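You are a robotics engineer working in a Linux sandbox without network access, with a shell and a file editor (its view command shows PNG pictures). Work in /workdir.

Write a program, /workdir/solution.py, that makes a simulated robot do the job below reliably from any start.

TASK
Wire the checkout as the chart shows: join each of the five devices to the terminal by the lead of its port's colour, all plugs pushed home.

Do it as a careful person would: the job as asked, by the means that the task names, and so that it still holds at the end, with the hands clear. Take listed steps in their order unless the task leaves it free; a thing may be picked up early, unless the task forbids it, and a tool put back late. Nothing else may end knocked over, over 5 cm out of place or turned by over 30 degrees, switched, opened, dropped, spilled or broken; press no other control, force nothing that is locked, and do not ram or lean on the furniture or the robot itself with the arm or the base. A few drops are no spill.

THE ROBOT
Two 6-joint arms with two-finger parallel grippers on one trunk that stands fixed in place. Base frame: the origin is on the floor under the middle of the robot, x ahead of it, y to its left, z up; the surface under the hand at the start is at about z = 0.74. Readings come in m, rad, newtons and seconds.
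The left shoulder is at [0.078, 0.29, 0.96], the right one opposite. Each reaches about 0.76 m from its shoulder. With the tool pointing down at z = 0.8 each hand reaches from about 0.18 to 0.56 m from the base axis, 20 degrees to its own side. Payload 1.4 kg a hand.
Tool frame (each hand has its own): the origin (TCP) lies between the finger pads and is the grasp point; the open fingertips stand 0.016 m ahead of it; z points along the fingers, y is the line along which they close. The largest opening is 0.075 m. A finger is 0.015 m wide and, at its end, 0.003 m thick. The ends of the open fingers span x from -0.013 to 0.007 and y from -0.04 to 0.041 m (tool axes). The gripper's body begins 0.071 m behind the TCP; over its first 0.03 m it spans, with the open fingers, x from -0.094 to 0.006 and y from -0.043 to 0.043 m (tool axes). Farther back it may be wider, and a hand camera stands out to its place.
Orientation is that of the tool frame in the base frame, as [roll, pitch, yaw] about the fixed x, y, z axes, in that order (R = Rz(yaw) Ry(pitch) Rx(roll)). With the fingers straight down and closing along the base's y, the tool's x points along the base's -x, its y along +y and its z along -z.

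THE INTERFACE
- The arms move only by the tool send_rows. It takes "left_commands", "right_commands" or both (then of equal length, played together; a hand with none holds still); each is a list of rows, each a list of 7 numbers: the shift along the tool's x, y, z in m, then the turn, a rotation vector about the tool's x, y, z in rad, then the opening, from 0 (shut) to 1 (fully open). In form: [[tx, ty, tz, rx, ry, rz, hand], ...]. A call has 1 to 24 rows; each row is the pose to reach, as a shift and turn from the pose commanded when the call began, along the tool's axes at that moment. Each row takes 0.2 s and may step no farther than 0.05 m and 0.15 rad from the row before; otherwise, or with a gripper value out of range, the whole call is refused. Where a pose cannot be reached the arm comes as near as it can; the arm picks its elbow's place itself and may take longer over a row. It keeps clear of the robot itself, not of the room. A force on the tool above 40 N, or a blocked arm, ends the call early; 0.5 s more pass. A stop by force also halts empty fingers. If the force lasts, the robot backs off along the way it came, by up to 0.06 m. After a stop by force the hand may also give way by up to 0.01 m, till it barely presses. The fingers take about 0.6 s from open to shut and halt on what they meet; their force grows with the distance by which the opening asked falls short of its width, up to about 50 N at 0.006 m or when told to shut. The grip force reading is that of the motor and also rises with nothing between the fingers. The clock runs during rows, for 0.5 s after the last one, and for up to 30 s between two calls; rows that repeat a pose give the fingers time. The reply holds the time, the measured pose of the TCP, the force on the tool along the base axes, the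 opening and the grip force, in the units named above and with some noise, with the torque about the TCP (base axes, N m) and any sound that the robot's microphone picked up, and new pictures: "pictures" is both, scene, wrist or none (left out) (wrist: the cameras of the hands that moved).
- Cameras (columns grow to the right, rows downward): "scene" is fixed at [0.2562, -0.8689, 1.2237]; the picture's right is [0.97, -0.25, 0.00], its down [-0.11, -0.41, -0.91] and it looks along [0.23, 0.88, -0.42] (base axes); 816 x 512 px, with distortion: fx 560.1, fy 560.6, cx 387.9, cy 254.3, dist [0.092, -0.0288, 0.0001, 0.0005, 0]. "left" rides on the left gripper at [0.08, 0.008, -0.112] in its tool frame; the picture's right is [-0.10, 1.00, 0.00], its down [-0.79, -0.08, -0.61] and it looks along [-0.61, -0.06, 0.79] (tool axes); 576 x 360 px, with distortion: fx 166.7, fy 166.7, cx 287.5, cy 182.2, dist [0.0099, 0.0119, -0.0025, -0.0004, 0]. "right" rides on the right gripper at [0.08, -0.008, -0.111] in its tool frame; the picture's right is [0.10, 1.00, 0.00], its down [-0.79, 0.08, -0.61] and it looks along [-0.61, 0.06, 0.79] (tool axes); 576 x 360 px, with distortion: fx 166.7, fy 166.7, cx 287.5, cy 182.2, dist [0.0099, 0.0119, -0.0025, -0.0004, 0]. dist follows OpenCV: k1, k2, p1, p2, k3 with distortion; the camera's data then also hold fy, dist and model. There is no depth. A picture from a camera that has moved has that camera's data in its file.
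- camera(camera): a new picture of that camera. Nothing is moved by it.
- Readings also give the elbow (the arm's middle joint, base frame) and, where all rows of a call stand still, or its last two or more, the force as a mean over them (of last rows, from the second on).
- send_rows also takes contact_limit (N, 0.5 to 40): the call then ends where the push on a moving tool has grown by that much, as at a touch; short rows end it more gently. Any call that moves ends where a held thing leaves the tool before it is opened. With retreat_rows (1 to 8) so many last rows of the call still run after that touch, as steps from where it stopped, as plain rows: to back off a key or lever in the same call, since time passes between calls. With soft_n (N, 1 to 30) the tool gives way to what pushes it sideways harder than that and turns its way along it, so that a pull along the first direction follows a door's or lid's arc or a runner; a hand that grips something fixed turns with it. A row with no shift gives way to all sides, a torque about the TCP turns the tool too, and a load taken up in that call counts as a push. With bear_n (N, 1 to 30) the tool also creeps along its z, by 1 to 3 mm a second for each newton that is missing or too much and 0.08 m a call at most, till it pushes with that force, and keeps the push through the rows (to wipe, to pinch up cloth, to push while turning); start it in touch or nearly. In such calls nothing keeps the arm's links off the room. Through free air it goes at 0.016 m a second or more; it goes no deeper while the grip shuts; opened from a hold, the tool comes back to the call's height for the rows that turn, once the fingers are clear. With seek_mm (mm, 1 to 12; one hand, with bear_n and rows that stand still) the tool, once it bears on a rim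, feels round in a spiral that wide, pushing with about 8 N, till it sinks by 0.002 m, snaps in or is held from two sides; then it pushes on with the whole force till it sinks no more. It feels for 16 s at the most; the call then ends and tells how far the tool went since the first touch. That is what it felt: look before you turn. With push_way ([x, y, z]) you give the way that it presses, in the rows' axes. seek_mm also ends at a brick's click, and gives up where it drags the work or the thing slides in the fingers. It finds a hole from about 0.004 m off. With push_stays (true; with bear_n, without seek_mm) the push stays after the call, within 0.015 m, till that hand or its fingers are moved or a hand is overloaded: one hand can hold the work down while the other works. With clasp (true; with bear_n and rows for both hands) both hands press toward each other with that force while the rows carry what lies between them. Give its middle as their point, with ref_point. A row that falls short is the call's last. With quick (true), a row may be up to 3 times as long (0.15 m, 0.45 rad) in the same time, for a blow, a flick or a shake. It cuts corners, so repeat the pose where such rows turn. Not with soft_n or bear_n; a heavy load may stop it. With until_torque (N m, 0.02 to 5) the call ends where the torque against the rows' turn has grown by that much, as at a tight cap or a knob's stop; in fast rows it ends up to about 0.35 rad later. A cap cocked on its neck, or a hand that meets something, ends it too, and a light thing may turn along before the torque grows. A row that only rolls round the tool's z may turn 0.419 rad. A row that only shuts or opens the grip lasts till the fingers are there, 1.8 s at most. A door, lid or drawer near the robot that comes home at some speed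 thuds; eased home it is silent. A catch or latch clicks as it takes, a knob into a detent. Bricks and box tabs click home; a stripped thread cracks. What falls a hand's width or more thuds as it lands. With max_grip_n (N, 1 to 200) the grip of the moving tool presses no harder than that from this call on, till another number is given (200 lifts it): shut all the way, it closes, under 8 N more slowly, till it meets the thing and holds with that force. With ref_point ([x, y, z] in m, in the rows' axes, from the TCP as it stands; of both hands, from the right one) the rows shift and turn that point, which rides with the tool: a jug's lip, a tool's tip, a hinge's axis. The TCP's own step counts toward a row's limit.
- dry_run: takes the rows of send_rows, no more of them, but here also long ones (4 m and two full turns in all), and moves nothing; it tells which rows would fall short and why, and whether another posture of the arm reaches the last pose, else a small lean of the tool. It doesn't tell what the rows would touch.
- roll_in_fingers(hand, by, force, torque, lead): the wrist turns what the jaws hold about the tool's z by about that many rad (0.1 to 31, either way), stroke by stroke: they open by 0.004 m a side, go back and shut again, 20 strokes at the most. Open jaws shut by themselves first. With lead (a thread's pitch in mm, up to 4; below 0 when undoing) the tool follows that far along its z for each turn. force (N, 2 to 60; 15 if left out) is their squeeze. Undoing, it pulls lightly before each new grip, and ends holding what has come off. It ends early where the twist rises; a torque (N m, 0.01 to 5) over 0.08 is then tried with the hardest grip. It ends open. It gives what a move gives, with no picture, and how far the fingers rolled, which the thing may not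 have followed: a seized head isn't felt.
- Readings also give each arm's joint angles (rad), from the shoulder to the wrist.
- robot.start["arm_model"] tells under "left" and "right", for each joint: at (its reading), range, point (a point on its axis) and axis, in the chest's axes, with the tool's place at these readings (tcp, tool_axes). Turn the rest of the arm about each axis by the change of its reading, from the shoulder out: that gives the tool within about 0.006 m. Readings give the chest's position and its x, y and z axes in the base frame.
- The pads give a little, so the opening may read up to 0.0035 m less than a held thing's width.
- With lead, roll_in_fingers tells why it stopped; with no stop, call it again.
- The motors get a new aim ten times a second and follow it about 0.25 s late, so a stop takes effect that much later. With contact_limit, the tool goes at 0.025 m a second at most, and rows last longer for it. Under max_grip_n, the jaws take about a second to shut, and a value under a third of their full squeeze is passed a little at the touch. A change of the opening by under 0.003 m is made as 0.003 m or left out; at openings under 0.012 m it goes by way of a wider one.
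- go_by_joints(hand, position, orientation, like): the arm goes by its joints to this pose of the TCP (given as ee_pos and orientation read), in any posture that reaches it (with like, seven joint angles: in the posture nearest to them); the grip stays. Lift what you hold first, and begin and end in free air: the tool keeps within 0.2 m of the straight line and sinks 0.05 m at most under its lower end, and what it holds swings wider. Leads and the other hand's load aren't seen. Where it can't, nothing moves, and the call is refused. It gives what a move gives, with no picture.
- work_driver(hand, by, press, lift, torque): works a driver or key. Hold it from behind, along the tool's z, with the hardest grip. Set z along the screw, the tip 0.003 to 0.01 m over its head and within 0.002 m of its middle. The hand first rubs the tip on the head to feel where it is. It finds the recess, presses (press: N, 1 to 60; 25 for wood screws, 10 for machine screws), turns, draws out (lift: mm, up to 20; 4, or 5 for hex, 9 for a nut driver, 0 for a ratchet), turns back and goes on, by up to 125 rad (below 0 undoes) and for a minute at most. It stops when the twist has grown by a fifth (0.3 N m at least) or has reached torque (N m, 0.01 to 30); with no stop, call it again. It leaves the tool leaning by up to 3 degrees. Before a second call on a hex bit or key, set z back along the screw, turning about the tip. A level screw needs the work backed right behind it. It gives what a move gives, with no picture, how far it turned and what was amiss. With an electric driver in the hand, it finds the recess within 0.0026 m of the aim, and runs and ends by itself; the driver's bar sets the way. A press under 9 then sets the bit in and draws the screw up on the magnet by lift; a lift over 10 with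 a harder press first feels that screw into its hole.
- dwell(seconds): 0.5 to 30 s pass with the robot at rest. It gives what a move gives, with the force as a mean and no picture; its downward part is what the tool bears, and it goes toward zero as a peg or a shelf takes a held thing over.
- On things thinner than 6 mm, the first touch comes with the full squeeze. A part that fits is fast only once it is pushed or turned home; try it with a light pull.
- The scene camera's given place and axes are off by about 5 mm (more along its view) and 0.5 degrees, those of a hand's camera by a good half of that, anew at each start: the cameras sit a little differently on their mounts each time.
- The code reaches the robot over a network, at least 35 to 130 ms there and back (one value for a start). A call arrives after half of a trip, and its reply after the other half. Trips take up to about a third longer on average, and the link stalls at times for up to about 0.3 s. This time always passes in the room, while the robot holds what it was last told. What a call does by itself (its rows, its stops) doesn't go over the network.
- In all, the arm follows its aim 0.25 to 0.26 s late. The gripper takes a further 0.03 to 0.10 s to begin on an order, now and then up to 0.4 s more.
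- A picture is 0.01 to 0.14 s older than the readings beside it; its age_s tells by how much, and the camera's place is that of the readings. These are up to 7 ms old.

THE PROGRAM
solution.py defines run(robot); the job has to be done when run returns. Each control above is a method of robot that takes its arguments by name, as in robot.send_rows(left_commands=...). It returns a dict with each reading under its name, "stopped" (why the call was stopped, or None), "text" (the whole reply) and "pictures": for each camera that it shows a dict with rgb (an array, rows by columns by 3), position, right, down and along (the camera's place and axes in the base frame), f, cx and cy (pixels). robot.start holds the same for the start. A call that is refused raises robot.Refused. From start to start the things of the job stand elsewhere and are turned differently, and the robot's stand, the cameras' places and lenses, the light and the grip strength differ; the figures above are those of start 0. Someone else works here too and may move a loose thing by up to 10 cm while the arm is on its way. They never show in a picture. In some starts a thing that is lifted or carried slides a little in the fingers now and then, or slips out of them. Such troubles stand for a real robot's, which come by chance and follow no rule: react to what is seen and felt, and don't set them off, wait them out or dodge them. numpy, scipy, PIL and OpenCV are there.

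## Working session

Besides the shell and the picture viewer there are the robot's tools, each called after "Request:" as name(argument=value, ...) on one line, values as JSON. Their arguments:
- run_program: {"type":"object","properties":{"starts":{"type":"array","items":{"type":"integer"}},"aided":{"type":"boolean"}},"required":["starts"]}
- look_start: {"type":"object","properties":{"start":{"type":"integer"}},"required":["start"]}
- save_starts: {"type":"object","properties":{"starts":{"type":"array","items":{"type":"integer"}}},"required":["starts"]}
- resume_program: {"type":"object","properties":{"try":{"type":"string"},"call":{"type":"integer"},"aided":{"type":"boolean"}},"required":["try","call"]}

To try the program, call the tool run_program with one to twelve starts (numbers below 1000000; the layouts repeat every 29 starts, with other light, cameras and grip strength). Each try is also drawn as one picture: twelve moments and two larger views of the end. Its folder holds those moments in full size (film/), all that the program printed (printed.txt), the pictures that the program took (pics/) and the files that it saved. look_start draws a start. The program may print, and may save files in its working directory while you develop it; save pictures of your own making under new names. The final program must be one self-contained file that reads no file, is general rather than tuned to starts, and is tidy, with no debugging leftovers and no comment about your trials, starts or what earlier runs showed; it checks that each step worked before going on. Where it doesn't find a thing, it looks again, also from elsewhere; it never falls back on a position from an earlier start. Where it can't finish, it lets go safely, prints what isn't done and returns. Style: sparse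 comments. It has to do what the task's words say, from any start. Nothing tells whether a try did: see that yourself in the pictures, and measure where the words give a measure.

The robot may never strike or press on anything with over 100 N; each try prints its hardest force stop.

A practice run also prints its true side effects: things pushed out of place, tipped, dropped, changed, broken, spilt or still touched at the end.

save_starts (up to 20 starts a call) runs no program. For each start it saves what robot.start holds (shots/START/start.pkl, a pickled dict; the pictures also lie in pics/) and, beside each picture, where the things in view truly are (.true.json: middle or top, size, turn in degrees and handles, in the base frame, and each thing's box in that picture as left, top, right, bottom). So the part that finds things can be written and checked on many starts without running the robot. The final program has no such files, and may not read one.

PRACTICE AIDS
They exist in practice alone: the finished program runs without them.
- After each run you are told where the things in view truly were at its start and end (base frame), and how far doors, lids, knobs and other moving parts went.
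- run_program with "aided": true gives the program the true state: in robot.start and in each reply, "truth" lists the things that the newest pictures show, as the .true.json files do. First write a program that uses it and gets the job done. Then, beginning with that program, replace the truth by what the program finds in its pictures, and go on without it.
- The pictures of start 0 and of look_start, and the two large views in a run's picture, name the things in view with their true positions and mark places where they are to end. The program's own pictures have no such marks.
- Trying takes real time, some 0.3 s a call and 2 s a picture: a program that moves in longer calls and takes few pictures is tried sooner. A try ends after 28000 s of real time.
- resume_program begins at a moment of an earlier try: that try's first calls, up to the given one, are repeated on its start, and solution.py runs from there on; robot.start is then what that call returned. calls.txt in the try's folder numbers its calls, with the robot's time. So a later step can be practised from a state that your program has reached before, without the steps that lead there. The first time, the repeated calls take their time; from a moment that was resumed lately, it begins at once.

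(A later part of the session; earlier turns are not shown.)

```bash
cd /workdir; ls; wc -l src/*; cat dev/fin.sh dev/mk.sh; cat src/a_arm.py
```

```text
__pycache__
dev
pics
runs
shots
solution.py
src
src_022
src_024
src_026
src_030
src_033
src_old
start0
tmp
  325 src/a_arm.py
  351 src/b_view.py
  194 src/c_plug.py
  426 src/d_job.py
  328 src/e_plan.py
   61 src/z_dev.py
 1685 total
#!/bin/bash
cd /workdir; cat src/[a-e]_*.py | grep -v '#D$' > solution.py; python3 -m py_compile solution.py; wc -l solution.py
#!/bin/bash
cd /workdir; cat src/[a-e]_*.py src/z_dev.py $1 > solution.py; python3 -m py_compile solution.py
"""Wire the checkout: plug each lead into the two ports of its colour.

The port plates serve as landmarks. Every wrist picture refines the place of the
row of ports and the errors of the arms, so that plug and port are measured in one frame.
"""
import cv2
import numpy as np
from scipy import ndimage, special
from scipy.spatial.transform import Rotation

UP = np.array([0.0, 0.0, 1.0])
TABLE = 0.74
PORT_Z = TABLE + 0.034
COLOURS = ("red", "blue", "green", "yellow", "white")
PLATE = (0.014, 0.012)
HOLE = {"red": (0.003, 0.003), "blue": (0.0062, 0.0046), "green": (0.0065, 0.0027),
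        "yellow": (0.0065, 0.0027), "white": (0.0021, 0.0021)}
LABEL = 0.018
# The room between the last port on the left and the wall.
WALL = 0.198
COUNTER_RGB = np.array([107.0, 130.0, 120.0])
GOOD_PLATE = (0.84, 0.68)

ROUND_PINS = ("red", "white")
# Half sizes of a plug's body, and the length of the metal in front of it.
BODY = np.array([0.0148, 0.0088, 0.0078])
ROUNDING = 0.002
# The height at which a lying plug's middle shows; its shaded underside does not.
LEVEL = TABLE + BODY[2] + 0.0013
PIN = {"red": 0.010, "blue": 0.014, "green": 0.010, "yellow": 0.010, "white": 0.015}
FULL_TINT = {"red": 0.5, "blue": 0.25, "green": 0.16, "yellow": 0.35, "white": 0.2}
# How far a plug may differ from where it is expected: shifts and turns in its own axes.
LYING = np.array([0.01, 0.01, 1e-5, 1e-3, 1e-3, 0.2])
GRIPPED = np.array([0.002, 0.004, 1e-5, 1e-3, 1e-3, 0.01])
CARRIED = np.array([0.0003, 0.0003, 0.0003, 1e-3, 1e-3, 1e-3])
SLID = np.array([0.003, 0.002, 0.002, 1e-3, 1e-3, 1e-3])
ASKEW = np.array([0.004, 0.003, 0.003, 0.02, 0.2, 0.02])
SEATED = np.array([0.004, 0.001, 0.0005, 0.01, 0.01, 0.02])
SLIDES = [(x, 0, z) for x in (-0.005, 0, 0.005) for z in (-0.003, 0, 0.003)]
CELL = 0.004

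# The fingers' tilt, and how far behind a plug's middle they hold it to keep clear of the device.
PLUGGING = (((0.6, 0.0), (0.72, 0.0)), ((0.45, 0.006),), ((0.28, 0.014),))
OPEN = 0.032
HAND = np.array([(x, y * side, z) for side in (-1, 1) for x, y, z in (
    (-0.011, 0.019, 0.016), (0.005, 0.019, 0.016), (-0.027, 0.022, -0.01), (-0.047, 0.025, -0.032),
    (-0.094, 0.043, -0.06))])
# The balls (middle, radius) with which the robot keeps a hand clear of its trunk.
BALLS = np.array([(0.088, 0.0, -0.119, 0.032)] + [(x, y * side, z, radius) for side in (-1, 1) for x, y, z, radius in (
    (0.004, 0.041, 0.02, 0.018), (-0.099, 0.06, -0.045, 0.013), (-0.014, 0.026, -0.028, 0.05))])
DEVICE_TOP = TABLE + 0.085
CARRY_Z = PORT_Z + 0.026

JOINTS = [0, 1, 3, 4, 5, 6]
TRUNK_CORNER = np.array([0.151, 0.422, 0.84])
STIFFNESS = np.array([80.0, 80.0, 80.0, 10.0, 10.0, 10.0])
DRAG = np.array([0.004, 0.013, 0.009, 0.008, 0.005, 0.005])
# Expected errors of an arm: joint offsets, sag, play, and the camera's turn and shift on its mount.
ARM_MEAN = np.r_[np.zeros(7), 0.001, np.zeros(16)]
ARM_SPREAD = np.r_[[0.02] * 3, [0.05] * 3, 1e-4, 0.0005, 0.0005, 0.004, 0.01, 0.01,
                   [0.003] * 6, [0.004] * 3, [0.003] * 3]
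SLACK = np.array([0.001, 0.001, 0.0015, 0.002, 0.003, 0.003])


class Trouble(Exception):
    """A step did not work."""


class Unreachable(Trouble):
    """An arm cannot take a pose."""


class Missed(Trouble):
    """A plug was not got hold of."""


class Stuck(Missed):
    """A plug cannot be got at where it lies."""


FAULTS = (Trouble, ValueError, IndexError, cv2.error)


def turn(vector):
    return cv2.Rodrigues(np.asarray(vector, float))[0]


def turn_between(start, end):
    return Rotation.from_matrix(end @ start.T).as_rotvec()


def heading(yaw):
    return np.array([np.cos(yaw), np.sin(yaw), 0.0])


def wrap(angle):
    return (angle + np.pi) % (2 * np.pi) - np.pi


def hand_axes(yaw, tilt):
    """Fingers down, leaning forward by tilt, with the camera behind them."""
    return turn(yaw * UP) @ turn([0, -tilt, 0]) @ np.diag([-1.0, 1.0, -1.0])


class Arm:
    def __init__(self, robot, name):
        self.robot, self.name = robot, name
        start = robot.start
        model = start["arm_model"][name]
        self.side = 1 if name == "left" else -1
        self.chest = np.array(start["chest position"])
        self.rest, self.limits, self.axes, self.pivots = (
            np.array(model[key], float)[JOINTS] for key in ("at", "range", "axis", "point"))
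        self.axes /= np.linalg.norm(self.axes, axis=1, keepdims=True)
        self.tcp = np.array(model["tcp"])
        self.tool = Rotation.from_matrix(np.array(model["tool_axes"]).T).as_matrix()
        self.shoulder = self.chest + self.pivots[0]
        self.errors = ARM_MEAN.copy()
        self.slack, self.heard, self.cast = np.zeros(6), set(), COUNTER_RGB
        self.wall, self.stop, self.adrift = None, None, 0
        self.q, self.play = self.rest.copy(), np.zeros(6)
        self.read(start)
        self.command = self.q.copy()
        self.grip = min(1.0, self.opening / 0.075)
        p, R = self.chain(self.q)[:2]
        picture = start["pictures"][name]
        axes = np.array([picture[key] for key in ("right", "down", "along")]).T
        self.mount = R.T @ (picture["position"] - p), Rotation.from_matrix(R.T @ axes).as_matrix()

    def chain(self, q):
        """The tool's place and axes, and the joints' axes and pivots."""
        R, t = np.eye(3), self.chest
        axes, pivots = np.empty((6, 3)), np.empty((6, 3))
        for j in range(6):
            axes[j], pivots[j] = R @ self.axes[j], R @ self.pivots[j] + t
            R = R @ turn(self.axes[j] * (q[j] - self.rest[j]))
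            t = pivots[j] - R @ self.pivots[j]
        return R @ self.tcp + t, R @ self.tool, axes, pivots

    def jacobian(self, q, point):
        axes, pivots = self.chain(q)[2:]
        return np.vstack([np.cross(axes, point - pivots).T, axes.T])

    def solve(self, p, R, seed=None):
        """Joint angles for a pose, and by how much they miss it."""
        if seed is None:
            swing = -np.arctan2(*(p - 0.2 * R[:, 2] - self.shoulder)[1::-1])
            seed = [swing, 0.6, 1.8, 0.2, 1.57, wrap(swing + np.arctan2(-R[0, 1], R[1, 1]))]
        q = np.array(seed, float)
        for _ in range(40):
            at, now, axes, pivots = self.chain(q)
            miss = np.r_[p - at, turn_between(now, R)]
            if np.abs(miss).max() < 1e-6:
                break
            J = np.vstack([np.cross(axes, at - pivots).T, axes.T])
            step = np.linalg.solve(J.T @ J + 1e-5 * np.eye(6), J.T @ miss)
            q = np.clip(q + step / max(1.0, np.abs(step).max() / 0.3), *self.limits.T)
        return q, np.linalg.norm(miss)

    def nearby(self, p, R, seed):
        """Joint angles for a pose, close to the given ones."""
        q, miss = self.solve(p, R, seed)
        if miss > 0.01 or q[2] < min(0.4, seed[2]) or np.abs(q - seed).max() > 0.9:
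            raise Unreachable(f"the {self.name} arm cannot reach that far")
        return q

    def ease(self, p, R):
        """How far a pose is from the joints' limits, full stretch, the trunk and the wall; below 0 if out of reach."""
        if np.linalg.norm(p - 0.2 * R[:, 2] - self.shoulder) > 0.6:
            return -1.0
        q, miss = self.solve(p, R)
        gaps = []
        if self.wall is not None:
            normal, place = self.wall
            hand = p + np.vstack([HAND, self.mount[0]]) @ R.T
            gaps = [place - (self.chain(q)[3][2:] @ normal).max() - 0.055, place - (hand @ normal).max() - 0.02]
        q = q - self.errors[:6]
        p, R = self.chain(q)[:2]
        balls = p + (BALLS[:, :3] + [0, self.mount[0][1], 0] * (BALLS[:, 1:2] == 0)) @ R.T
        trunk = np.linalg.norm(np.maximum(np.abs(balls) - TRUNK_CORNER, 0), axis=1)
        shoulder = np.linalg.norm((balls - self.shoulder)[:, :2], axis=1) - 0.04
        gaps.append((np.minimum(trunk, shoulder) - BALLS[:, 3]).min() - 0.003)
        return min((q - self.limits[:, 0]).min() - 0.06, (self.limits[:, 1] - q).min() - 0.06,
                   (q[2] - 0.6) / 2, 20 * min(gaps)) - 10 * miss

    def read(self, reply):
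        name = self.name
        R = Rotation.from_euler("xyz", reply[name + "_orientation"]).as_matrix()
        q = self.solve(np.array(reply[name + "_ee_pos"]), R, np.array(reply[name + "_joint angles"])[JOINTS])[0]
        self.play = np.clip(self.play - (q - self.q) / 0.003, -1, 1)
        self.q = q
        self.opening = reply[name + "_opening"]
        self.force = np.array(reply[name + "_force"])
        p, R, axes, pivots = self.chain(q)
        links = [(pivots[1] + pivots[2]) / 2, (pivots[2] + pivots[3]) / 2, pivots[4], p - 0.11 * R[:, 2]]
        weight = sum(np.sum(np.cross(centre - pivots, -load * UP) * axes, 1) * (np.arange(6) <= last)
                     for centre, load, last in zip(links, (14, 10, 8, 9), (1, 2, 3, 5)))
        self.terms = np.hstack([np.eye(6), np.diag(weight), np.diag(self.play)])

    def angles(self):
        return self.q + self.terms @ self.errors[:18] + self.slack

    def pose(self):
        return self.chain(self.angles())[:2]

    def camera(self, angles):
        p, R = self.chain(angles)[:2]
        axes = R @ self.mount[1] @ turn(self.errors[18:21])
        return p + R @ self.mount[0] + axes @ self.errors[21:], axes

    def send(self, commands, **options):
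        """Play joint commands as rows."""
        p, R = self.chain(self.command)[:2]
        rows = []
        for q in commands:
            to, axes = self.chain(q)[:2]
            rows.append([float(x) for x in (*R.T @ (to - p), *R.T @ turn_between(R, axes), self.grip)])
        try:
            reply = self.robot.send_rows(**{self.name + "_commands": rows}, **options)
        except self.robot.Refused as refusal:
            raise Trouble(f"a move was refused: {refusal}")
        self.read(reply)
        self.command = np.array(commands[-1])
        self.stop = reply["stopped"] or "out of reach" in reply["text"] and "a pose was out of reach"
        if self.stop:
            self.command, self.adrift = self.q.copy(), 2
        self.heard |= {sound for sound in ("snap", "pop") if sound in reply["text"].partition("heard")[2]}
        return reply

    def move(self, p, R, step=0.035):
        """Go along a straight line."""
        q = self.angles()
        lag = np.clip(self.command - self.q, -0.03, 0.03) + self.q - q
        start, axes = self.pose()
        swing = turn_between(axes, R)
        count = int(max(np.linalg.norm(p - start) / step, np.linalg.norm(swing) / (3 * step))) + 1
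        commands = []
        for share in np.arange(1, count + 1) / count:
            q = self.nearby(start + share * (p - start), turn(share * swing) @ axes, q)
            commands.append(q + lag)
        self.play_out(commands)
        # After a stop the commanded pose is known only roughly; in free air it lies just ahead of the arm.
        if self.adrift and count > 1 and np.linalg.norm(self.pose()[0] - p) < 0.012:
            self.command, self.adrift = self.q - self.play * DRAG, self.adrift - 1

    def rise(self, height, step=0.035, aside=0.0):
        """Lift the hand, nearer to the shoulder if the arm would come to full stretch."""
        p, R = self.pose()
        for share in np.arange(0, 0.15, 0.01):
            to = np.r_[(p + aside + share * (self.shoulder - p))[:2], height]
            q, miss = self.solve(to, R, self.angles())
            if q[2] > min(0.6, self.q[2]) and miss < 0.001:
                break
        self.move(to, R, step)

    def glide(self, p, R):
        """A move in free air: along a straight line, or else by the joints."""
        try:
            self.move(p, R)
        except Unreachable:
            q, miss = self.solve(p, R)
            heights = [self.chain(between)[0][2] for between in np.linspace(self.angles(), q, 9)]
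            if miss > 0.01 or min(heights) < min(heights[0], p[2]) - 0.015:
                raise
            self.play_out([q + self.q - self.angles()])

    def spaced(self, commands):
        """Commands with as many more between them as the rows' limits ask for."""
        rows, last = [], self.command
        for q in commands:
            (a, A), (b, B) = self.chain(last)[:2], self.chain(q)[:2]
            parts = 1 + int(max(np.linalg.norm(b - a) / 0.042, np.linalg.norm(turn_between(A, B)) / 0.125,
                                np.abs(q - last).max() / 0.25))
            rows += [last + (q - last) * (i + 1) / parts for i in range(parts)]
            last = q
        return rows

    def play_out(self, commands, **options):
        rows = self.spaced(commands)
        for i in range(0, len(rows), 24):
            self.send(rows[i:i + 24], **options)
            if self.stop:
                raise Trouble(f"the {self.name} arm was stopped: {self.stop}")
        if not self.adrift and self.strain() > 0.035:
            self.relax()
            raise Trouble(f"the {self.name} arm fell short")

    def strain(self):
        return np.linalg.norm(self.chain(self.command)[0] - self.chain(self.q)[0])

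    def relax(self):
        self.send(self.spaced([self.q])[:24])
        if self.strain() > 0.015:
            self.command, self.adrift = self.q.copy(), 2

    def shift(self, p, R, gain=0.85):
        """One small correction toward a pose."""
        q = self.angles()
        self.play_out([self.command + gain * (self.nearby(p, R, q) - q)])

    def lower(self, p, R):
        """Come down to a pose or to a touch from just above, in steps that correct the drift. Gives the miss."""
        limit = self.force[2] + 8
        for gap in (0.02, 0.013, 0.007, 0.003, 0, 0, 0, 0, 0):
            miss = self.pose()[0] - p
            if np.linalg.norm(miss) < 0.002 or self.force[2] > limit or self.strain() > 0.022 and not self.adrift:
                break
            if miss[2] > gap or not gap:
                self.shift(p + gap * UP, R)
        return self.pose()[0] - p

    def pulse(self, point, force, travel=0.0):
        """Push at a point by the joints' springs. The force rises and falls again within one call."""
        lag = self.jacobian(self.angles(), point)[:3].T @ force / STIFFNESS
        low, high = (self.q + travel + share * lag for share in (2.5 / np.linalg.norm(force), 1))
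        self.send(self.spaced([low, (low + high) / 2, high, high, high, (low + high) / 2, low])[:24])

    def set_grip(self, width, force=200):
        self.grip = width / 0.075
        self.play_out([self.q] * 3, max_grip_n=force)

    def picture(self):
        return View(self, self.send([self.command], pictures="wrist")["pictures"][self.name])
```

```bash
cd /workdir; cat src/e_plan.py
```

```text
class Job(Hands):
    """Decides what to take next, and where to put it."""

    def __init__(self, robot):
        super().__init__(robot)
        self.counter = None
        self.failures, self.misses, self.setbacks, self.shifted = (dict.fromkeys(COLOURS, 0) for _ in range(4))
        self.laid = {colour: [] for colour in COLOURS}
        self.doubtful = set()

    def scan(self, place, depth):
        try:
            self.counter.update(self.look_down(place, depth))
        except Trouble as trouble:
            print(f"A look at the counter failed: {trouble}")
        note("plugs", self)  #D

    def search(self, colour):
        """Look, from ever farther off, until all loose plugs of a colour are known."""
        row, counter, tried = self.row, self.counter, []
        near = [(0, 0), (0.08, -0.04), (-0.08, -0.04), (0.05, 0.07), (-0.05, 0.07)]
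        far = [(side * far, 0) for far in (0.18, 0.32, 0.46, 0.6) for side in (1, -1)]
        while counter.missing(colour) and len(tried) < 14:
            spots = counter.whereabouts(colour) + (near if (counter.owner == colour).sum() > 150 else near + far)
            spots = [spot for spot in np.minimum(spots, [row.places.max() + 0.16, 0.21])
                     if spot[0] > row.places.min() - 0.17 and all(np.linalg.norm(spot - old) > 0.045 for old in tried)]
            if not spots:
                return
            tried.append(spots[0])
            self.scan(*spots[0])

    def order(self):
        """The leads still to be wired: one that is begun, then those with a wide span and a short way."""
        row = self.row

        def rank(colour):
            first, last = map(row.place, row.of_colour(colour))
            places = [row.spot(plug.middle)[0] for plug in self.counter.plugs[colour]]
            way = abs(np.mean(places or self.counter.whereabouts(colour)[0]) - (first + last) / 2)
            return self.failures[colour] // 6, len(row.free(colour)), way - 0.3 * (last - first)

        return sorted((colour for colour in COLOURS if row.free(colour) and self.failures[colour] < 18), key=rank)

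    def handle(self, grip, plug, action):
        """Take a loose plug and do something with it, provided that it lies as it was thought to."""
        row, known = self.row, self.counter.plugs[plug.colour]
        others = [other for other in known if other is not plug]
        known.clear()
        seen, view = self.hover(grip, plug)
        if np.linalg.norm(seen.middle - plug.middle) > 0.015 or abs(wrap(seen.yaw - plug.yaw)) > 0.3:
            known += others + [seen]
            return
        wired = {port.colour for port in row.ports if port.filled} - {plug.colour}
        covered = cable_at(view, seen, (-0.01, 0.045), wired)

        def take():
            hold = self.grasp(grip, seen)
            self.misses[plug.colour] = 0
            if covered:
                note("covered")  #D
                self.back_out(hold, grip)
            return hold

        self.work_on(grip, seen, take, action)

    def work_on(self, grip, plug, take, action):
        """Take a plug, act and let go, whatever happens."""
        row, arm, hold = self.row, grip.arm, None
        try:
            hold = take()
            action(hold)
        except FAULTS:
            note("trouble", traceback.format_exc().split("\n")[-2])  #D
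            if hold and abs(arm.opening - hold.width) < 0.003:
                self.give_up(hold, grip)
            raise
        finally:
            place, depth = row.spot(arm.pose()[0])
            place += np.clip(row.spot(plug.middle)[0] - place, -0.07, 0.07)
            self.counter.forget(plug.colour, np.array([place, max(depth, 0.13)]))
            self.let_go(arm)

    def give_up(self, hold, grip, dislike=lambda spots: 0.0):
        """Draw a plug back from the row and lay it down."""
        row, plug = self.row, hold.plug()
        if row.spot(plug.tip)[1] < 0.015:
            port = min(row.of_colour(hold.colour), key=lambda port: np.linalg.norm(self.offset(hold, port)))
            self.pull(hold, port)
        place, depth = row.spot(plug.middle)
        spot = self.find_spot(plug, grip, lambda spots: dislike(spots) + 3 * np.maximum(0.14 - spots[..., 1], 0))
        self.lay(hold, *(spot or (place, max(depth, 0.1), plug.yaw)))

    def find_spot(self, plug, grip, dislike, takers=None):
        """The cheapest spot to lay a plug on with this grip, from which one of the takers can take it again."""
        row, counter = self.row, self.counter
        spots, room = counter.spots[::4, ::4], counter.room(plug.colour)[::4, ::4]

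        def beyond(spot, distance):
            return np.linalg.norm(spots - spot, axis=-1) - distance

        cost = beyond(row.spot(plug.middle), 0) + dislike(spots)
        cost += 8 * np.maximum(0.032 - room, 0) + 3 * np.maximum(spots[..., 1] - 0.17, 0) + 9 * (spots[..., 1] < 0.07)
        cost += sum(5 * np.maximum(beyond([row.place(port), 0], 0.19), 0)
                    for port in row.of_colour(plug.colour) if port.filled)
        cost += sum(5 * np.maximum(-beyond(row.spot(other.middle), 0.06), 0)
                    for other in counter.plugs[plug.colour] if other is not plug)
        cost += sum(0.04 * (beyond(spot, 0.03) < 0) for spot in self.laid[plug.colour])
        options = sorted((cost[i, j] + 0.06 * abs(angle), *spots[i, j], row.yaw + angle)
                         for i, j in np.argwhere(cost < 2) for angle in (0.0, 0.5, -0.5, 1.0, -1.0)
                         if abs(wrap(row.yaw + angle - plug.yaw)) < 2)
        takers = takers or [Grip(arm, 0.6) for arm in self.arms]
        for _, place, depth, yaw in options[:1500]:
            middle = row.point(place, depth, LEVEL)
            if self.fits(grip, middle, yaw, 0.03) and any(
                    all(self.fits(taker, middle, yaw + twist, 0.06) for twist in (-0.35, 0.35)) for taker in takers):
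                return place, depth, yaw
        return None

    def shift(self, plug, dislike, takers=None):
        """Lay a plug elsewhere."""
        self.shifted[plug.colour] += 1
        for grip in self.grips(plug.middle, plug.yaw)[:5]:
            spot = self.find_spot(plug, grip, dislike, takers)
            if spot:
                note("shift", self, plug, grip, spot)  #D
                self.laid[plug.colour].append(spot[:2])
                return self.handle(grip, plug, lambda hold: self.lay(hold, *spot))
        raise Stuck(f"the {plug.colour} plug cannot be moved")

    def find_drag(self, colour):
        """A grip, spot, yaw and way for drawing a lead by its cable into the open and toward its ports."""
        row = self.row
        middle = np.mean([row.place(port) for port in row.of_colour(colour)])
        for spot, along in self.counter.strands(colour)[:40:2]:
            ways = np.array([[middle, 0.28] - spot, [middle - spot[0], 0.01], [0, 1]])
            for yaw in along + np.array([0.0, 0.5, -0.5]):
                for grip in self.grips(row.point(*spot, TABLE + 0.002), yaw):
                    for way in 0.08 * ways / np.linalg.norm(ways, axis=1, keepdims=True):
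                        if self.fits(grip, row.point(*spot + way, TABLE + 0.01), yaw):
                            return grip, spot, yaw, way
        raise Trouble(f"the {colour} lead is out of reach")

    def drag(self, colour):
        self.scan(*self.find_drag(colour)[1])
        grip, spot, yaw, way = self.find_drag(colour)
        note("==== drag", colour, grip.arm.name, grip.tilt, spot, round(yaw, 2), way)  #D
        self.counter.forget(colour, spot + way / 2)
        self.pinch(grip, spot, yaw, way)

    def clear_way(self, colour, order):
        """Move one plug from where this lead is going to lie. Tells whether there was one."""
        row, counter = self.row, self.counter
        blockers = [plug for other in order if other != colour and self.shifted[other] < 6
                    for plug in counter.plugs[other] if counter.cover(colour, row.spot(plug.middle)) < 1]
        if not blockers:
            return False
        plug = max(blockers, key=lambda plug: (bool(self.grips(plug.middle, plug.yaw)), row.spot(plug.middle)[1]))
        earlier = order[1:order.index(plug.colour)]
        try:
            self.shift(plug, lambda spots: 9.0 * (counter.cover(colour, spots) < 1.17)
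                       + 0.08 * np.any([counter.cover(other, spots) < 1.17 for other in earlier], 0))
        except Trouble as trouble:
            note("TROUBLE", trouble)  #D
            self.count(plug.colour, trouble)
        return True

    def wire(self, colour):
        """Plug in one plug of a lead, or bring it within reach of the arm that can. The plug that leads goes first."""
        row, failures = self.row, self.failures[colour]
        plugs = sorted(self.counter.plugs[colour], key=lambda plug: row.spot(plug.middle)[0])
        ports = row.free(colour)
        if not plugs:
            raise Stuck(f"no {colour} plug was found")
        if len(plugs) < len(ports):
            ports = [ports[int(row.spot(plugs[0].middle)[0] > self.counter.whereabouts(colour)[0])]]
        pairs = list(zip(plugs, ports))
        if (sum(row.place(port) - row.spot(plug.middle)[0] for plug, port in pairs) > 0) != (failures % 8 > 5):
            pairs.reverse()
        plug, port = pairs[0]
        takers = self.pluggers(port)
        if not takers:
            raise Trouble(f"a {colour} port is out of reach")
        for grip in self.choose(takers, plug.middle, plug.yaw) if abs(wrap(plug.yaw - row.yaw)) < 2 else ():
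            note("wire", self, plug, grip, port)  #D
            return self.handle(grip, plug, lambda hold: self.insert(hold, grip, port, failures % 3 < 2))
        if len(pairs) == 1 or self.grips(plug.middle, plug.yaw):
            return self.shift(plug, lambda spots: 1.3 * np.maximum(np.abs(spots[..., 0] - row.place(port)) - 0.12, 0),
                              takers)
        other = pairs[1][0]
        self.shift(other, lambda spots: 3 * np.maximum(row.spot(other.middle)[1] + 0.08 - spots[..., 1], 0))

    def look_at_seat(self, place):
        """A close picture of the plugs round a place of the row, with landmarks if that can be had."""
        row, view = self.row, None
        for tilt, depth, near in ((0.15, 0.03, 0.01), (0.4, 0.045, 0.01), (0.6, 0.06, 0.04), (0.6, 0.07, 0.3)):
            arm = self.best_arm(row.point(place, depth, 0.832), hand_axes(row.yaw, tilt))
            pose = self.reachable(arm, place, depth, 0.832, 0.0, tilt)
            if pose and abs(row.spot(pose[0])[0] - place) < near:
                arm.grip = 0.0
                self.travel(arm, *pose, height=0.832)
                view = self.look(arm)
                if len(view.marks) >= 2:
                    break
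        if view is None:
            raise Trouble("a port is out of sight")
        return view

    def inspect(self, ports):
        """See which of these ports hold a plug, and push home one that stands out. Tells whether all was as thought."""
        row, view, proud, right = self.row, None, [], True
        way = -self.active.side
        for port in sorted(ports, key=lambda port: way * row.place(port)):
            seat = row.seat(port)
            if view is None or abs((view.eye - seat.middle) @ row.along) > 0.06:
                view = self.look_at_seat(row.place(port) + 0.025 * way)
            fits = [best_fit(view, row, seat, SEATED, [(-out, 0, 0)]) for out in (0.0, 0.003, 0.006, 0.01)]
            out, plug = max((((seat.middle - plug.middle) @ row.inward, plug) for plug in fits),
                            key=lambda fit: fit[1].score - (fit[0] < -0.0012) - 5 * fit[0])
            note("seat", self, port, plug)  #D
            bare = view.plate(row.middle(port), row.along, port.colour, 0.003)[1]
            there = bare < 0.55 if port.filled else bare < 0.4 and plug.score > 0.35
            if there and port.pushes < 3 and (not port.filled or out > (0.0035 if port.pushes else 0.0015)):
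                proud.append((port, Plug(port.colour, seat.middle - max(out, 0) * row.inward, seat.axes)))
            elif port.filled and not there:
                port.filled = right = False
                self.counter.forget(port.colour, np.array([row.place(port), 0.1]))
        for port, plug in proud:
            self.push_home(port, plug)
        return right and not proud

    def work_on_seated(self, port, plug, action):
        takers = self.pluggers(port)
        if not takers:
            raise Trouble(f"a {port.colour} port is out of reach")
        grip = max(takers, key=lambda grip: grip.arm.ease(*grip.pose(plug.middle, plug.yaw, rolled=True)) - grip.tilt)
        note("wire", self, plug, grip, port)  #D
        self.work_on(grip, plug, lambda: self.grasp_seated(grip, plug), lambda hold: action(hold, grip))

    def push_home(self, port, plug):
        """Push on a plug that stands out. One that had not snapped in before and does not now is taken out."""
        latched = port.filled and not port.pushes
        port.pushes += 1

        def action(hold, grip):
            self.press(hold, port)
            port.filled |= latched
            if not port.filled:
                self.give_up(hold, grip)

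        self.work_on_seated(port, plug, action)

    def tow_out(self, port):
        """Unplug a lead whose other plug cannot be brought to its port, and tow it into the open."""
        self.work_on_seated(port, self.row.seat(port), lambda hold, grip: self.give_up(
            hold, grip, lambda spots: 3 * np.maximum(0.19 - spots[..., 1], 0)))

    def count(self, colour, trouble):
        """Keep track of what goes wrong with a lead."""
        self.failures[colour] += 1
        self.setbacks[colour] += 1
        self.misses[colour] += isinstance(trouble, Missed) + isinstance(trouble, Stuck)
        if isinstance(trouble, Stuck) and self.counter.missing(colour):
            self.doubtful.update(self.row.of_colour(colour))

    def step(self, order):
        """Do the next thing toward wiring the first of these leads."""
        row, colour = self.row, order[0]
        for other in order:
            if self.misses[other] > 1:
                self.misses[other] = 0
                self.search(other)
                return self.drag(other)
        for other in order:
            if other == colour or self.counter.missing(other) == 2 and self.failures[other] < 3:
                self.search(other)
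        seated = [port for port in row.of_colour(colour) if port.filled]
        if seated and self.setbacks[colour] > 5:
            self.setbacks[colour] = 0
            self.tow_out(seated[0])
        elif seated or not self.clear_way(colour, order):
            self.wire(colour)

    def work(self):
        row = self.row
        self.survey()
        self.counter = Counter(row)
        places = np.linspace(row.places.min() - 0.05, row.places.max() + 0.05, 5)
        for place in places if self.active.side < 0 else places[::-1]:
            self.scan(place, 0.15)
        for colour in COLOURS:
            self.search(colour)
        for _ in range(140):
            order = self.order()
            if sum(self.failures.values()) > 14: break  #D
            if not order or any("pop" in arm.heard for arm in self.arms):
                self.doubtful.update(port for port in row.ports if port.filled)
            try:
                if self.doubtful or not order:
                    ports, self.doubtful = self.doubtful, set()
                    for arm in self.arms:
                        arm.heard.clear()
                    if self.inspect(ports) and not order:
                        return
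                else:
                    self.step(order)
            except FAULTS as trouble:
                note("TROUBLE", trouble if isinstance(trouble, Trouble) else traceback.format_exc())  #D
                if order:
                    self.count(order[0], trouble)

    def finish(self):
        """Take the hands clear, and tell what is not done."""
        for arm in sorted(self.arms, key=lambda arm: arm is not self.active):
            try:
                self.stow(arm)
            except FAULTS as trouble:
                print(f"The {arm.name} hand is not back at rest: {trouble}")
        left = [colour for colour in COLOURS if sum(port.filled for port in self.row.of_colour(colour)) < 2]
        print(f"Not wired: the {', '.join(left)} lead." if left else "All ten plugs are home.")


def run(robot):
    job = Job(robot)
    try:
        job.work()
    except FAULTS as trouble:
        print(f"The work was broken off: {trouble}")
    job.finish()
```

```bash
cd /workdir; cat src/d_job.py
```

```text
class Grip:
    """A way to take a plug by its sides. With flip the hand faces the cable; roll is its lean at the port."""

    def __init__(self, arm, tilt, back=0.0, flip=0.0, roll=0.0):
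        self.arm, self.tilt, self.back, self.flip, self.roll = arm, tilt, back, flip, roll

    def pose(self, middle, yaw, lift=0.0, rolled=False):
        R = turn(rolled * self.roll * heading(yaw)) @ hand_axes(yaw + self.flip, self.tilt)
        return middle - self.back * heading(yaw) - 0.016 * R[:, 2] + (lift - 0.003) * UP, R


class Hold:
    """A plug in a hand, kept in the frame of that hand's camera."""

    def __init__(self, view, plug):
        self.arm, self.colour, self.width = view.arm, plug.colour, view.opening
        self.roll = 0.0
        self.take(view, plug)

    def take(self, view, plug):
        self.middle, self.axes = (plug.middle - view.eye) @ view.R, view.R.T @ plug.axes

    def plug(self):
        eye, R = self.arm.camera(self.arm.angles())
        return Plug(self.colour, eye + R @ self.middle, R @ self.axes)

    def pose_for(self, middle, axes):
        """The hand's pose that puts the plug there, rolled about its pin if the reach asks for it."""
        plug = self.plug()
        p, R = self.arm.pose()
        swing = axes @ turn([self.roll, 0, 0]) @ plug.axes.T
        return middle + swing @ (p - plug.middle), swing @ R


class Hands:
    """Looking, taking, carrying and plugging in."""

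    def __init__(self, robot):
        self.arms = [Arm(robot, "left"), Arm(robot, "right")]
        self.row = Row(self.arms)
        self.active = None

    def travel(self, arm, p, R, height=0.85):
        """Move an empty hand over the leads to a pose, with the other one out of the way."""
        if arm is not self.active:
            self.stow(self.arms[arm is self.arms[0]])
            self.active = arm
        start, axes = arm.pose()
        swing = np.linalg.norm(turn_between(axes, R))
        if np.linalg.norm((p - start)[:2]) > 0.015 or swing > 0.3:
            if start[2] < height - 0.01:
                arm.rise(height)
            if swing > 2:
                between = np.r_[(start + p)[:2] / 2, max(height, start[2])]
                arm.glide(between, hand_axes(np.arctan2(*(between - arm.shoulder)[1::-1]), 0.2))
            arm.glide(np.r_[p[:2], max(height, p[2])] if p[2] < height - 0.01 else p, R)
            if p[2] >= height - 0.01:
                return
        arm.move(p, R)

    def stow(self, arm):
        start = arm.pose()[0]
        rest = np.array([0.33, 0.34 * arm.side, 0.97])
        if np.linalg.norm(start - rest) > 0.03:
            if start[2] < 0.86:
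                arm.rise(0.88)
            arm.glide(rest, hand_axes(0.0, 0.35))

    def look(self, arm, rough=False):
        view = arm.picture()
        view.good = self.row.register(view, rough)
        note("look", view)  #D
        return view

    def best_arm(self, p, R):
        return max(self.arms, key=lambda arm: min(arm.ease(p, R), 0.15) + 0.01 * (arm is self.active))

    def reachable(self, arm, place, depth, z, yaw, tilt):
        """The pose in front of the row, or the nearest one along the row that the arm can take."""
        R = hand_axes(self.row.yaw + yaw, tilt)
        for shift in sorted(np.arange(-0.3, 0.31, 0.03), key=abs):
            p = self.row.point(place + shift, depth, z)
            if arm.ease(p, R) > 0.05:
                return p, R
        return None

    def look_down(self, place, depth, z=0.88):
        """A picture of the counter round a spot, from as nearly above it as an arm can get."""
        row = self.row
        for tilt, back in ((0.0, 0.0), (0.0, -0.05), (0.25, 0.0), (0.25, 0.06)):
            p, R = row.point(place, depth + back - 0.01, z), hand_axes(row.yaw, tilt)
            arm = self.best_arm(p, R)
            if arm.ease(p, R) > 0.03:
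                break
        pose = self.reachable(arm, place, depth + back - 0.01, z, 0.0, tilt)
        if not pose:
            raise Trouble("a part of the counter is out of sight")
        arm.grip = 0.0
        self.travel(arm, *pose)
        return self.look(arm)

    def find_row(self):
        for radius, z in ((0.32, 0.88), (0.37, 0.87), (0.29, 0.84)):
            for arm, yaw in zip(self.arms * 2, (0.0, 0.0, 0.75, -0.75)):
                arm.grip = 0.0
                p = (radius + 0.07 * abs(yaw)) * heading(yaw + 0.2 * arm.side * (yaw == 0)) + z * UP
                self.travel(arm, p, hand_axes(yaw, 0.5))
                view = arm.picture()
                if self.row.begin(view):
                    return view
        raise Trouble("the ports were not found")

    def survey(self):
        """Find the ten ports, and let both arms learn their errors from them."""
        row = self.row
        first = self.find_row()
        place = row.spot(first.tcp)[0]
        stands = [(0.0, 0.17, 0.85, 0.0, 0.55), (0.05, 0.14, 0.83, 0.3, 0.6), (0.12, 0.12, 0.86, -0.3, 0.4)]
        for arm in sorted(self.arms, key=lambda arm: arm is not first.arm):
            arm.grip = 0.0
            for shift, depth, z, yaw, tilt in stands:
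                pose = self.reachable(arm, place + shift * arm.side, depth, z, yaw * arm.side, tilt)
                if pose:
                    self.travel(arm, *pose, height=z)
                    view = self.look(arm, rough=True)
                    if view.good:
                        row.discover(view)
        for lap in range(4):
            places = np.linspace(row.places.min() - 0.03, row.places.max() + 0.03, 5 + lap % 2)
            for i, place in enumerate(places if self.active.side < 0 else places[::-1]):
                yaw, tilt = 0.25 * (-1) ** (i + lap), 0.5 + 0.12 * (i % 2)
                arm = self.best_arm(row.point(place, 0.09, 0.82), hand_axes(row.yaw + yaw, tilt))
                pose = self.reachable(arm, place, 0.09, 0.82, yaw, tilt)
                if pose:
                    self.travel(arm, *pose, height=0.82)
                    row.discover(self.look(arm, rough=True))
            for view in row.views:
                row.discover(view)
                row.measure(view, 0.004)
            row.prune()
            row.adjust(3)
            if row.complete:
                for arm in self.arms:
                    arm.wall = row.along, row.places.max() + WALL
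                return
        raise Trouble("not all ports were found")

    def fits(self, grip, middle, yaw, margin=0.0):
        """Whether a grip can be taken on a plug at that place, clear of the devices and the plugs in them."""
        row, arm = self.row, grip.arm
        p, R = grip.pose(middle, yaw)
        parts = p + np.vstack([HAND, arm.mount[0] + box_corners(0.018)]) @ R.T
        place, depth = row.spot(parts).T
        if np.any(row.covers(parts) & (parts[:, 2] < DEVICE_TOP)):
            return False
        for port in row.ports:
            if port.filled and np.any((np.abs(place - row.place(port)) < 0.011) & (depth < 0.04) & (parts[:, 2] < 0.79)):
                return False
        return min(arm.ease(p + lift * UP, R) for lift in (0.0, 0.06)) > margin

    def choose(self, grips, middle, yaw):
        """Those of the grips that can be taken on a plug at that place, the handy ones first."""
        return sorted((grip for grip in grips if self.fits(grip, middle, yaw)), key=lambda grip: (
            not self.fits(grip, middle, yaw, 0.06), grip.flip + abs(grip.tilt - 0.6),
            -grip.arm.ease(*grip.pose(middle, yaw))))

    def grips(self, middle, yaw):
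        return self.choose([Grip(arm, tilt, flip=flip) for flip in (0.0, np.pi) for tilt in (0.6, 0.72, 0.3, 0.0)
                            for arm in self.arms], middle, yaw)

    def pluggers(self, port):
        """The plainest grips that can put a plug into a port. A round pin may be rolled for more reach."""
        row, place = self.row, self.row.place(port)
        middles = [row.point(place, BODY[0] + out, PORT_Z) for out in (0.0, PIN[port.colour] + 0.03)]
        for ways in PLUGGING:
            for roll in (0.0, 0.25, 0.45) if port.colour in ROUND_PINS else (0.0,):
                grips = [Grip(arm, *way, roll=roll * np.sign(place - row.spot(arm.shoulder)[0]))
                         for way in ways for arm in self.arms]
                grips = [grip for grip in grips if all(
                    grip.arm.ease(*grip.pose(middle, row.yaw, rolled=True)) > 0.02 for middle in middles)]
                if grips:
                    return grips
        return []

    def hover(self, grip, plug):
        """Look at a loose plug from close above it. Gives the plug as it lies now, and the view."""
        arm = grip.arm
        arm.grip = OPEN / 0.075
        p, R = grip.pose(plug.middle, plug.yaw, 0.07)
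        self.travel(arm, p, R, height=p[2] if arm.pose()[0][2] < 0.84 else 0.85)
        view = self.look(arm)
        near = [new for new in find_plugs(view, self.row, plug.colour) if np.linalg.norm(new.middle - plug.middle) < 0.025]
        same = fit_plug(view, self.row, plug, LYING * 0.4)
        if same.score > 0.45 and all(np.linalg.norm(new.middle - same.middle) > 0.015 for new in near):
            return same, view
        if not near:
            raise Missed(f"the {plug.colour} plug is not where it was seen")
        return min(near, key=lambda new: np.linalg.norm(new.middle - plug.middle)), view

    def close_on(self, grip, plug, lift, rolled=False, flatten=False):
        """Lower the open fingers round a plug and shut them. Gives a view of it."""
        arm = grip.arm
        miss = arm.lower(*grip.pose(plug.middle, plug.yaw, lift, rolled))
        if np.linalg.norm(miss[:2]) > 0.005 or miss[2] + lift > 0.009:
            raise Missed(f"the fingers did not get round the {plug.colour} plug")
        if flatten:
            # In a light grip the plug can turn, and lies down flat as it is pressed on the counter.
            arm.set_grip(0.0, 3)
            arm.pulse(plug.middle, -9 * UP)
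        arm.set_grip(0.0)
        view = self.look(arm)
        note("shut", arm, grip.pose(plug.middle, plug.yaw, lift)[0], lift)  #D
        if not 0.016 < arm.opening < 0.0188:
            raise Missed(f"the {plug.colour} plug was not gripped squarely")
        return view

    def grasp(self, grip, plug):
        """Take a plug from the counter; a second time if it does not seem to lie flat."""
        arm, row, colour = grip.arm, self.row, plug.colour
        arm.move(*grip.pose(plug.middle, plug.yaw, 0.032))
        view = self.look(arm)
        plug = fit_plug(view, row, plug, LYING * [0.2, 0.5, 1, 1, 1, 0.3])
        note("low", plug)  #D
        if plug.score < 0.3:
            raise Missed(f"the {colour} plug is not where it was seen")
        view = self.close_on(grip, plug, 0.003 * cable_at(view, plug, (-0.012, 0.008), COLOURS))
        plug = self.gripped(view, grip, plug)
        if plug.score < 0.8 and abs(best_fit(view, row, plug, ASKEW, SLIDES).axes[2, 0]) > 0.08:
            arm.set_grip(0.026)
            arm.move(*grip.pose(plug.middle, plug.yaw, 0.012))
            view = self.close_on(grip, plug, 0.003, flatten=True)
            plug = self.gripped(view, grip, plug)
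        return Hold(view, plug)

    def gripped(self, view, grip, plug):
        """The plug as it lies once the fingers have drawn it into line."""
        across = view.tool[:, 1]
        middle = plug.middle + across * ((view.tcp - plug.middle) @ across)
        plug = Plug(plug.colour, middle, turn((np.arctan2(-across[0], across[1]) - grip.flip) * UP))
        fitted = fit_plug(view, self.row, plug, GRIPPED)
        if abs((fitted.middle - middle) @ plug.axes[:, 0] - 0.001) > 0.004:
            fitted = fit_plug(view, self.row, plug, GRIPPED * [0.01, 1, 1, 1, 1, 1])
        note("hold", Hold(view, plug), fitted)  #D
        return fitted

    def grasp_seated(self, grip, plug):
        arm = grip.arm
        arm.grip = OPEN / 0.075
        self.travel(arm, *grip.pose(plug.middle, plug.yaw, 0.05, True), height=0.83)
        arm.move(*grip.pose(plug.middle, plug.yaw, 0.028, True))
        self.look(arm)
        view = self.close_on(grip, plug, 0.002, True)
        hold = Hold(view, Plug(plug.colour, plug.middle, plug.axes @ turn([grip.roll, 0, 0])))
        hold.roll = grip.roll
        return hold

    def back_out(self, hold, grip):
        """Draw the held plug back along the counter, from under a cable."""
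        plug = hold.plug()
        for back in (0.04, 0.025):
            if self.fits(grip, plug.middle - back * plug.axes[:, 0], plug.yaw):
                p, R = hold.arm.pose()
                return hold.arm.move(p - back * plug.axes[:, 0] + 0.002 * UP, R, 0.01)

    def check(self, hold):
        """Look at the held plug, and note it if it has slid. Tells whether it sits well enough to be plugged in."""
        view, before = self.look(hold.arm), hold.plug()
        same = fit_plug(view, self.row, before, CARRIED)
        note("check", hold, same)  #D
        if same.score > 0.75:
            return True
        slid, askew = (best_fit(view, self.row, before, spread, SLIDES) for spread in (SLID, ASKEW))
        note("slid", hold, slid)  #D
        note("slid", hold, askew)  #D
        pitch = (askew.axes - before.axes)[2, 0]
        if abs(pitch) > 0.09 and askew.score - max(same.score, slid.score) > (0.25 if hold.colour == "white" else 0.14):
            note("taken askew")  #D
            hold.take(view, askew)
            return askew.score > 0.6 and -0.27 < pitch < 0.15
        if slid.score - same.score > 0.25:
            note("taken slid")  #D
            hold.take(view, slid)
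            return slid.score > 0.6
        return same.score > 0.4

    def carried(self, hold, stop):
        """The hand's pose with the plug above a spot, at a yaw."""
        return hold.pose_for(self.row.point(stop[0], stop[1], CARRY_Z), turn(stop[2] * UP))

    def carry(self, hold, place, depth, yaw):
        """Bring the held plug over the others to above a spot. A loose lead is towed well out from the ports."""
        row, plug = self.row, hold.plug()
        start, now = row.spot(plug.middle)
        first, last = (start, max(now, 0.045), yaw + wrap(plug.yaw - yaw)), (place, depth, yaw)
        lanes = [np.linspace(first, last, 2)]
        if len(row.free(hold.colour)) == 2 and abs(place - start) > 0.15:
            lanes[:0] = [np.array([first, (start + share * (place - start), lane, yaw), (place, lane, yaw), last])
                         for lane in (0.19, 0.17, 0.15, 0.13, 0.11) for share in (0.2, 0.5)]
        lanes += [np.array([first, (start + share * (place - start), 0.05, yaw), last]) for share in (0.3, 0.6)]
        route = next((stops for margin in (0.1, 0.0) for stops in lanes if all(
            hold.arm.ease(*self.carried(hold, stop)) > margin
            for a, b in zip(stops, stops[1:]) for stop in np.linspace(a, b, 5)[1:])), (first, last))
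        note("route", np.round(route, 3).tolist())  #D
        for stop in route:
            hold.arm.move(*self.carried(hold, stop), 0.02)

    def lay(self, hold, place, depth, yaw):
        hold.roll = 0.0
        self.carry(hold, place, depth, yaw)
        p, R = hold.pose_for(self.row.point(place, depth, LEVEL), turn(yaw * UP))
        hold.arm.move(p + 0.02 * UP, R, 0.012)
        hold.arm.lower(p, R)

    def insert(self, hold, grip, port, fussy):
        row, arm = self.row, hold.arm
        place, depth = row.place(port), 0.03 + BODY[0] + PIN[port.colour]
        hold.roll = grip.roll
        self.carry(hold, place + 0.03 * np.sign(row.spot(arm.shoulder)[0] - place), depth, row.yaw)
        if not self.check(hold) and fussy:
            raise Trouble(f"the {hold.colour} plug is askew in the fingers")
        arm.move(*self.carried(hold, (place, depth, row.yaw)), 0.02)
        heights, height = [0.002, -0.002, 0.0], 0.0003
        for _ in range(4):
            arm.move(*self.toward(hold, port, [-0.028, 0, height]), 0.01)
            self.approach(hold, port, height)
            depths = self.press(hold, port)
            if port.filled:
                return
            plug, miss = hold.plug(), self.offset(hold, port)
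            if len(depths) > 3:
                # Wedged: the pin is in the hole, but not in line with it.
                hold.axes = hold.axes @ turn([0, 0.05 if miss[2] > -0.0005 else -0.05, 0])
                hold.middle = hold.middle - hold.axes[:, 2] * (miss[2] + (hold.plug().tip - plug.tip)[2])
                height = 0.0003
                self.pull(hold, port)
            elif abs(depths[0] - 0.002) > 0.002:
                # The camera is least sure along its line of sight; a tip that met the face tells that error.
                hold.middle = hold.middle * (1 - (depths[0] - 0.0015) / (hold.middle @ hold.axes[:, 0]))
            elif heights:
                height = heights.pop(0)
        raise Trouble(f"the {hold.colour} plug did not go in")

    def offset(self, hold, port):
        """The plug's tip from the port's middle: inward, along the row and up."""
        return (hold.plug().tip - self.row.middle(port)) @ turn(self.row.yaw * UP)

    def toward(self, hold, port, offset):
        """The hand's pose that puts the tip at that offset, with the plug pointing down a little."""
        level = turn(self.row.yaw * UP)
        axes = level @ turn([0, 0.015, 0])
        return hold.pose_for(self.row.middle(port) + level @ offset - axes[:, 0] * (BODY[0] + PIN[port.colour]), axes)

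    def approach(self, hold, port, height):
        """Step up to the port until the tip enters or stalls. Steady steps keep the joints' friction on one side."""
        arm, looked, stalls = hold.arm, False, 0
        for _ in range(24):
            if not looked and self.offset(hold, port)[0] > -0.013:
                looked = self.look(arm)
            depth = self.offset(hold, port)[0]
            if depth > 0.004 or stalls == 3:
                break
            arm.shift(*self.toward(hold, port, [depth + (0.006 if depth < -0.009 else 0.003), 0, height]), 0.8)
            stalls = stalls + 1 if depth > -0.005 and self.offset(hold, port)[0] < depth + 0.0007 else 0
            note("step", self, hold, port)  #D

    def press(self, hold, port):
        """Push ever harder, while that helps, until the plug snaps home. Gives the depth after each push."""
        arm, depths = hold.arm, []
        arm.heard.discard("snap")
        for force in (6, 12, 22, 24, 27, 30):
            if force > 22 and (depths[-1] < depths[0] + 0.0013 or depths[-1] < depths[-2] - 0.001 or arm.adrift == 2):
                break
            q = arm.angles()
            travel = arm.solve(*self.toward(hold, port, self.offset(hold, port) + [0.002, 0, 0]), q)[0] - q
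            # A plug wedges when its rear rides up or sinks, so the push slants against that.
            slant = np.clip(0.06 + 80 * self.offset(hold, port)[2], -0.2, 0.3)
            arm.pulse(hold.plug().tip, force * (self.row.inward - slant * UP), travel)
            depths.append(self.offset(hold, port)[0])
            note("lean", self, hold, port, force)  #D
            port.filled = "snap" in arm.heard
            if port.filled:
                break
        arm.relax()
        note("end", self, hold, port)  #D
        return depths

    def pull(self, hold, port):
        """Draw a plug back from its port, ever harder if it is caught."""
        arm = hold.arm
        for force in (6, 13, 16, 19, 23, 27, 0):
            if self.offset(hold, port)[0] < 0:
                port.filled = False
                arm.heard.discard("pop")
                return arm.move(*self.toward(hold, port, self.offset(hold, port) * [0, 1, 1] - [0.028, 0, 0]), 0.01)
            if force:
                arm.pulse(hold.plug().tip, -force * self.row.inward)
        arm.relax()
        raise Trouble(f"the {port.colour} plug did not come out")

    def pinch(self, grip, spot, yaw, way):
        """Pinch a cable that lies on the counter, and draw it that way."""
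        arm, row = grip.arm, self.row
        arm.grip = OPEN / 0.075
        p, R = grip.pose(row.point(*spot, TABLE + 0.002), yaw)
        self.travel(arm, p + 0.03 * UP, R)
        try:
            arm.lower(p, R)
            arm.set_grip(0.0)
            arm.move(p + 0.008 * UP, R, 0.01)
            arm.move(*grip.pose(row.point(*spot + way, TABLE + 0.01), yaw), 0.012)
        finally:
            self.let_go(arm)

    def let_go(self, arm):
        arm.set_grip(0.027)
        p = arm.pose()[0]
        arm.rise(p[2] + 0.03, 0.01, -0.003 * self.row.inward * (self.row.spot(p)[1] < 0.035))
        arm.rise(p[2] + 0.07)


def cable_at(view, plug, span, colours):
    """Whether a lead of one of these colours lies beside a plug, along that stretch of it."""
    x, y = np.meshgrid(np.arange(*span, 0.002), np.outer([-1, 1], np.linspace(0.014, 0.02, 4)))
    points = plug.middle + np.dstack([x, y, np.full(x.shape, -0.004)]) @ plug.axes.T
    seen = view.sees(points) & (points[..., 2] < PORT_Z)
    return any(np.any(view.sample(points, colour_mask(view, colour))[seen] > 0.6) for colour in colours)
```

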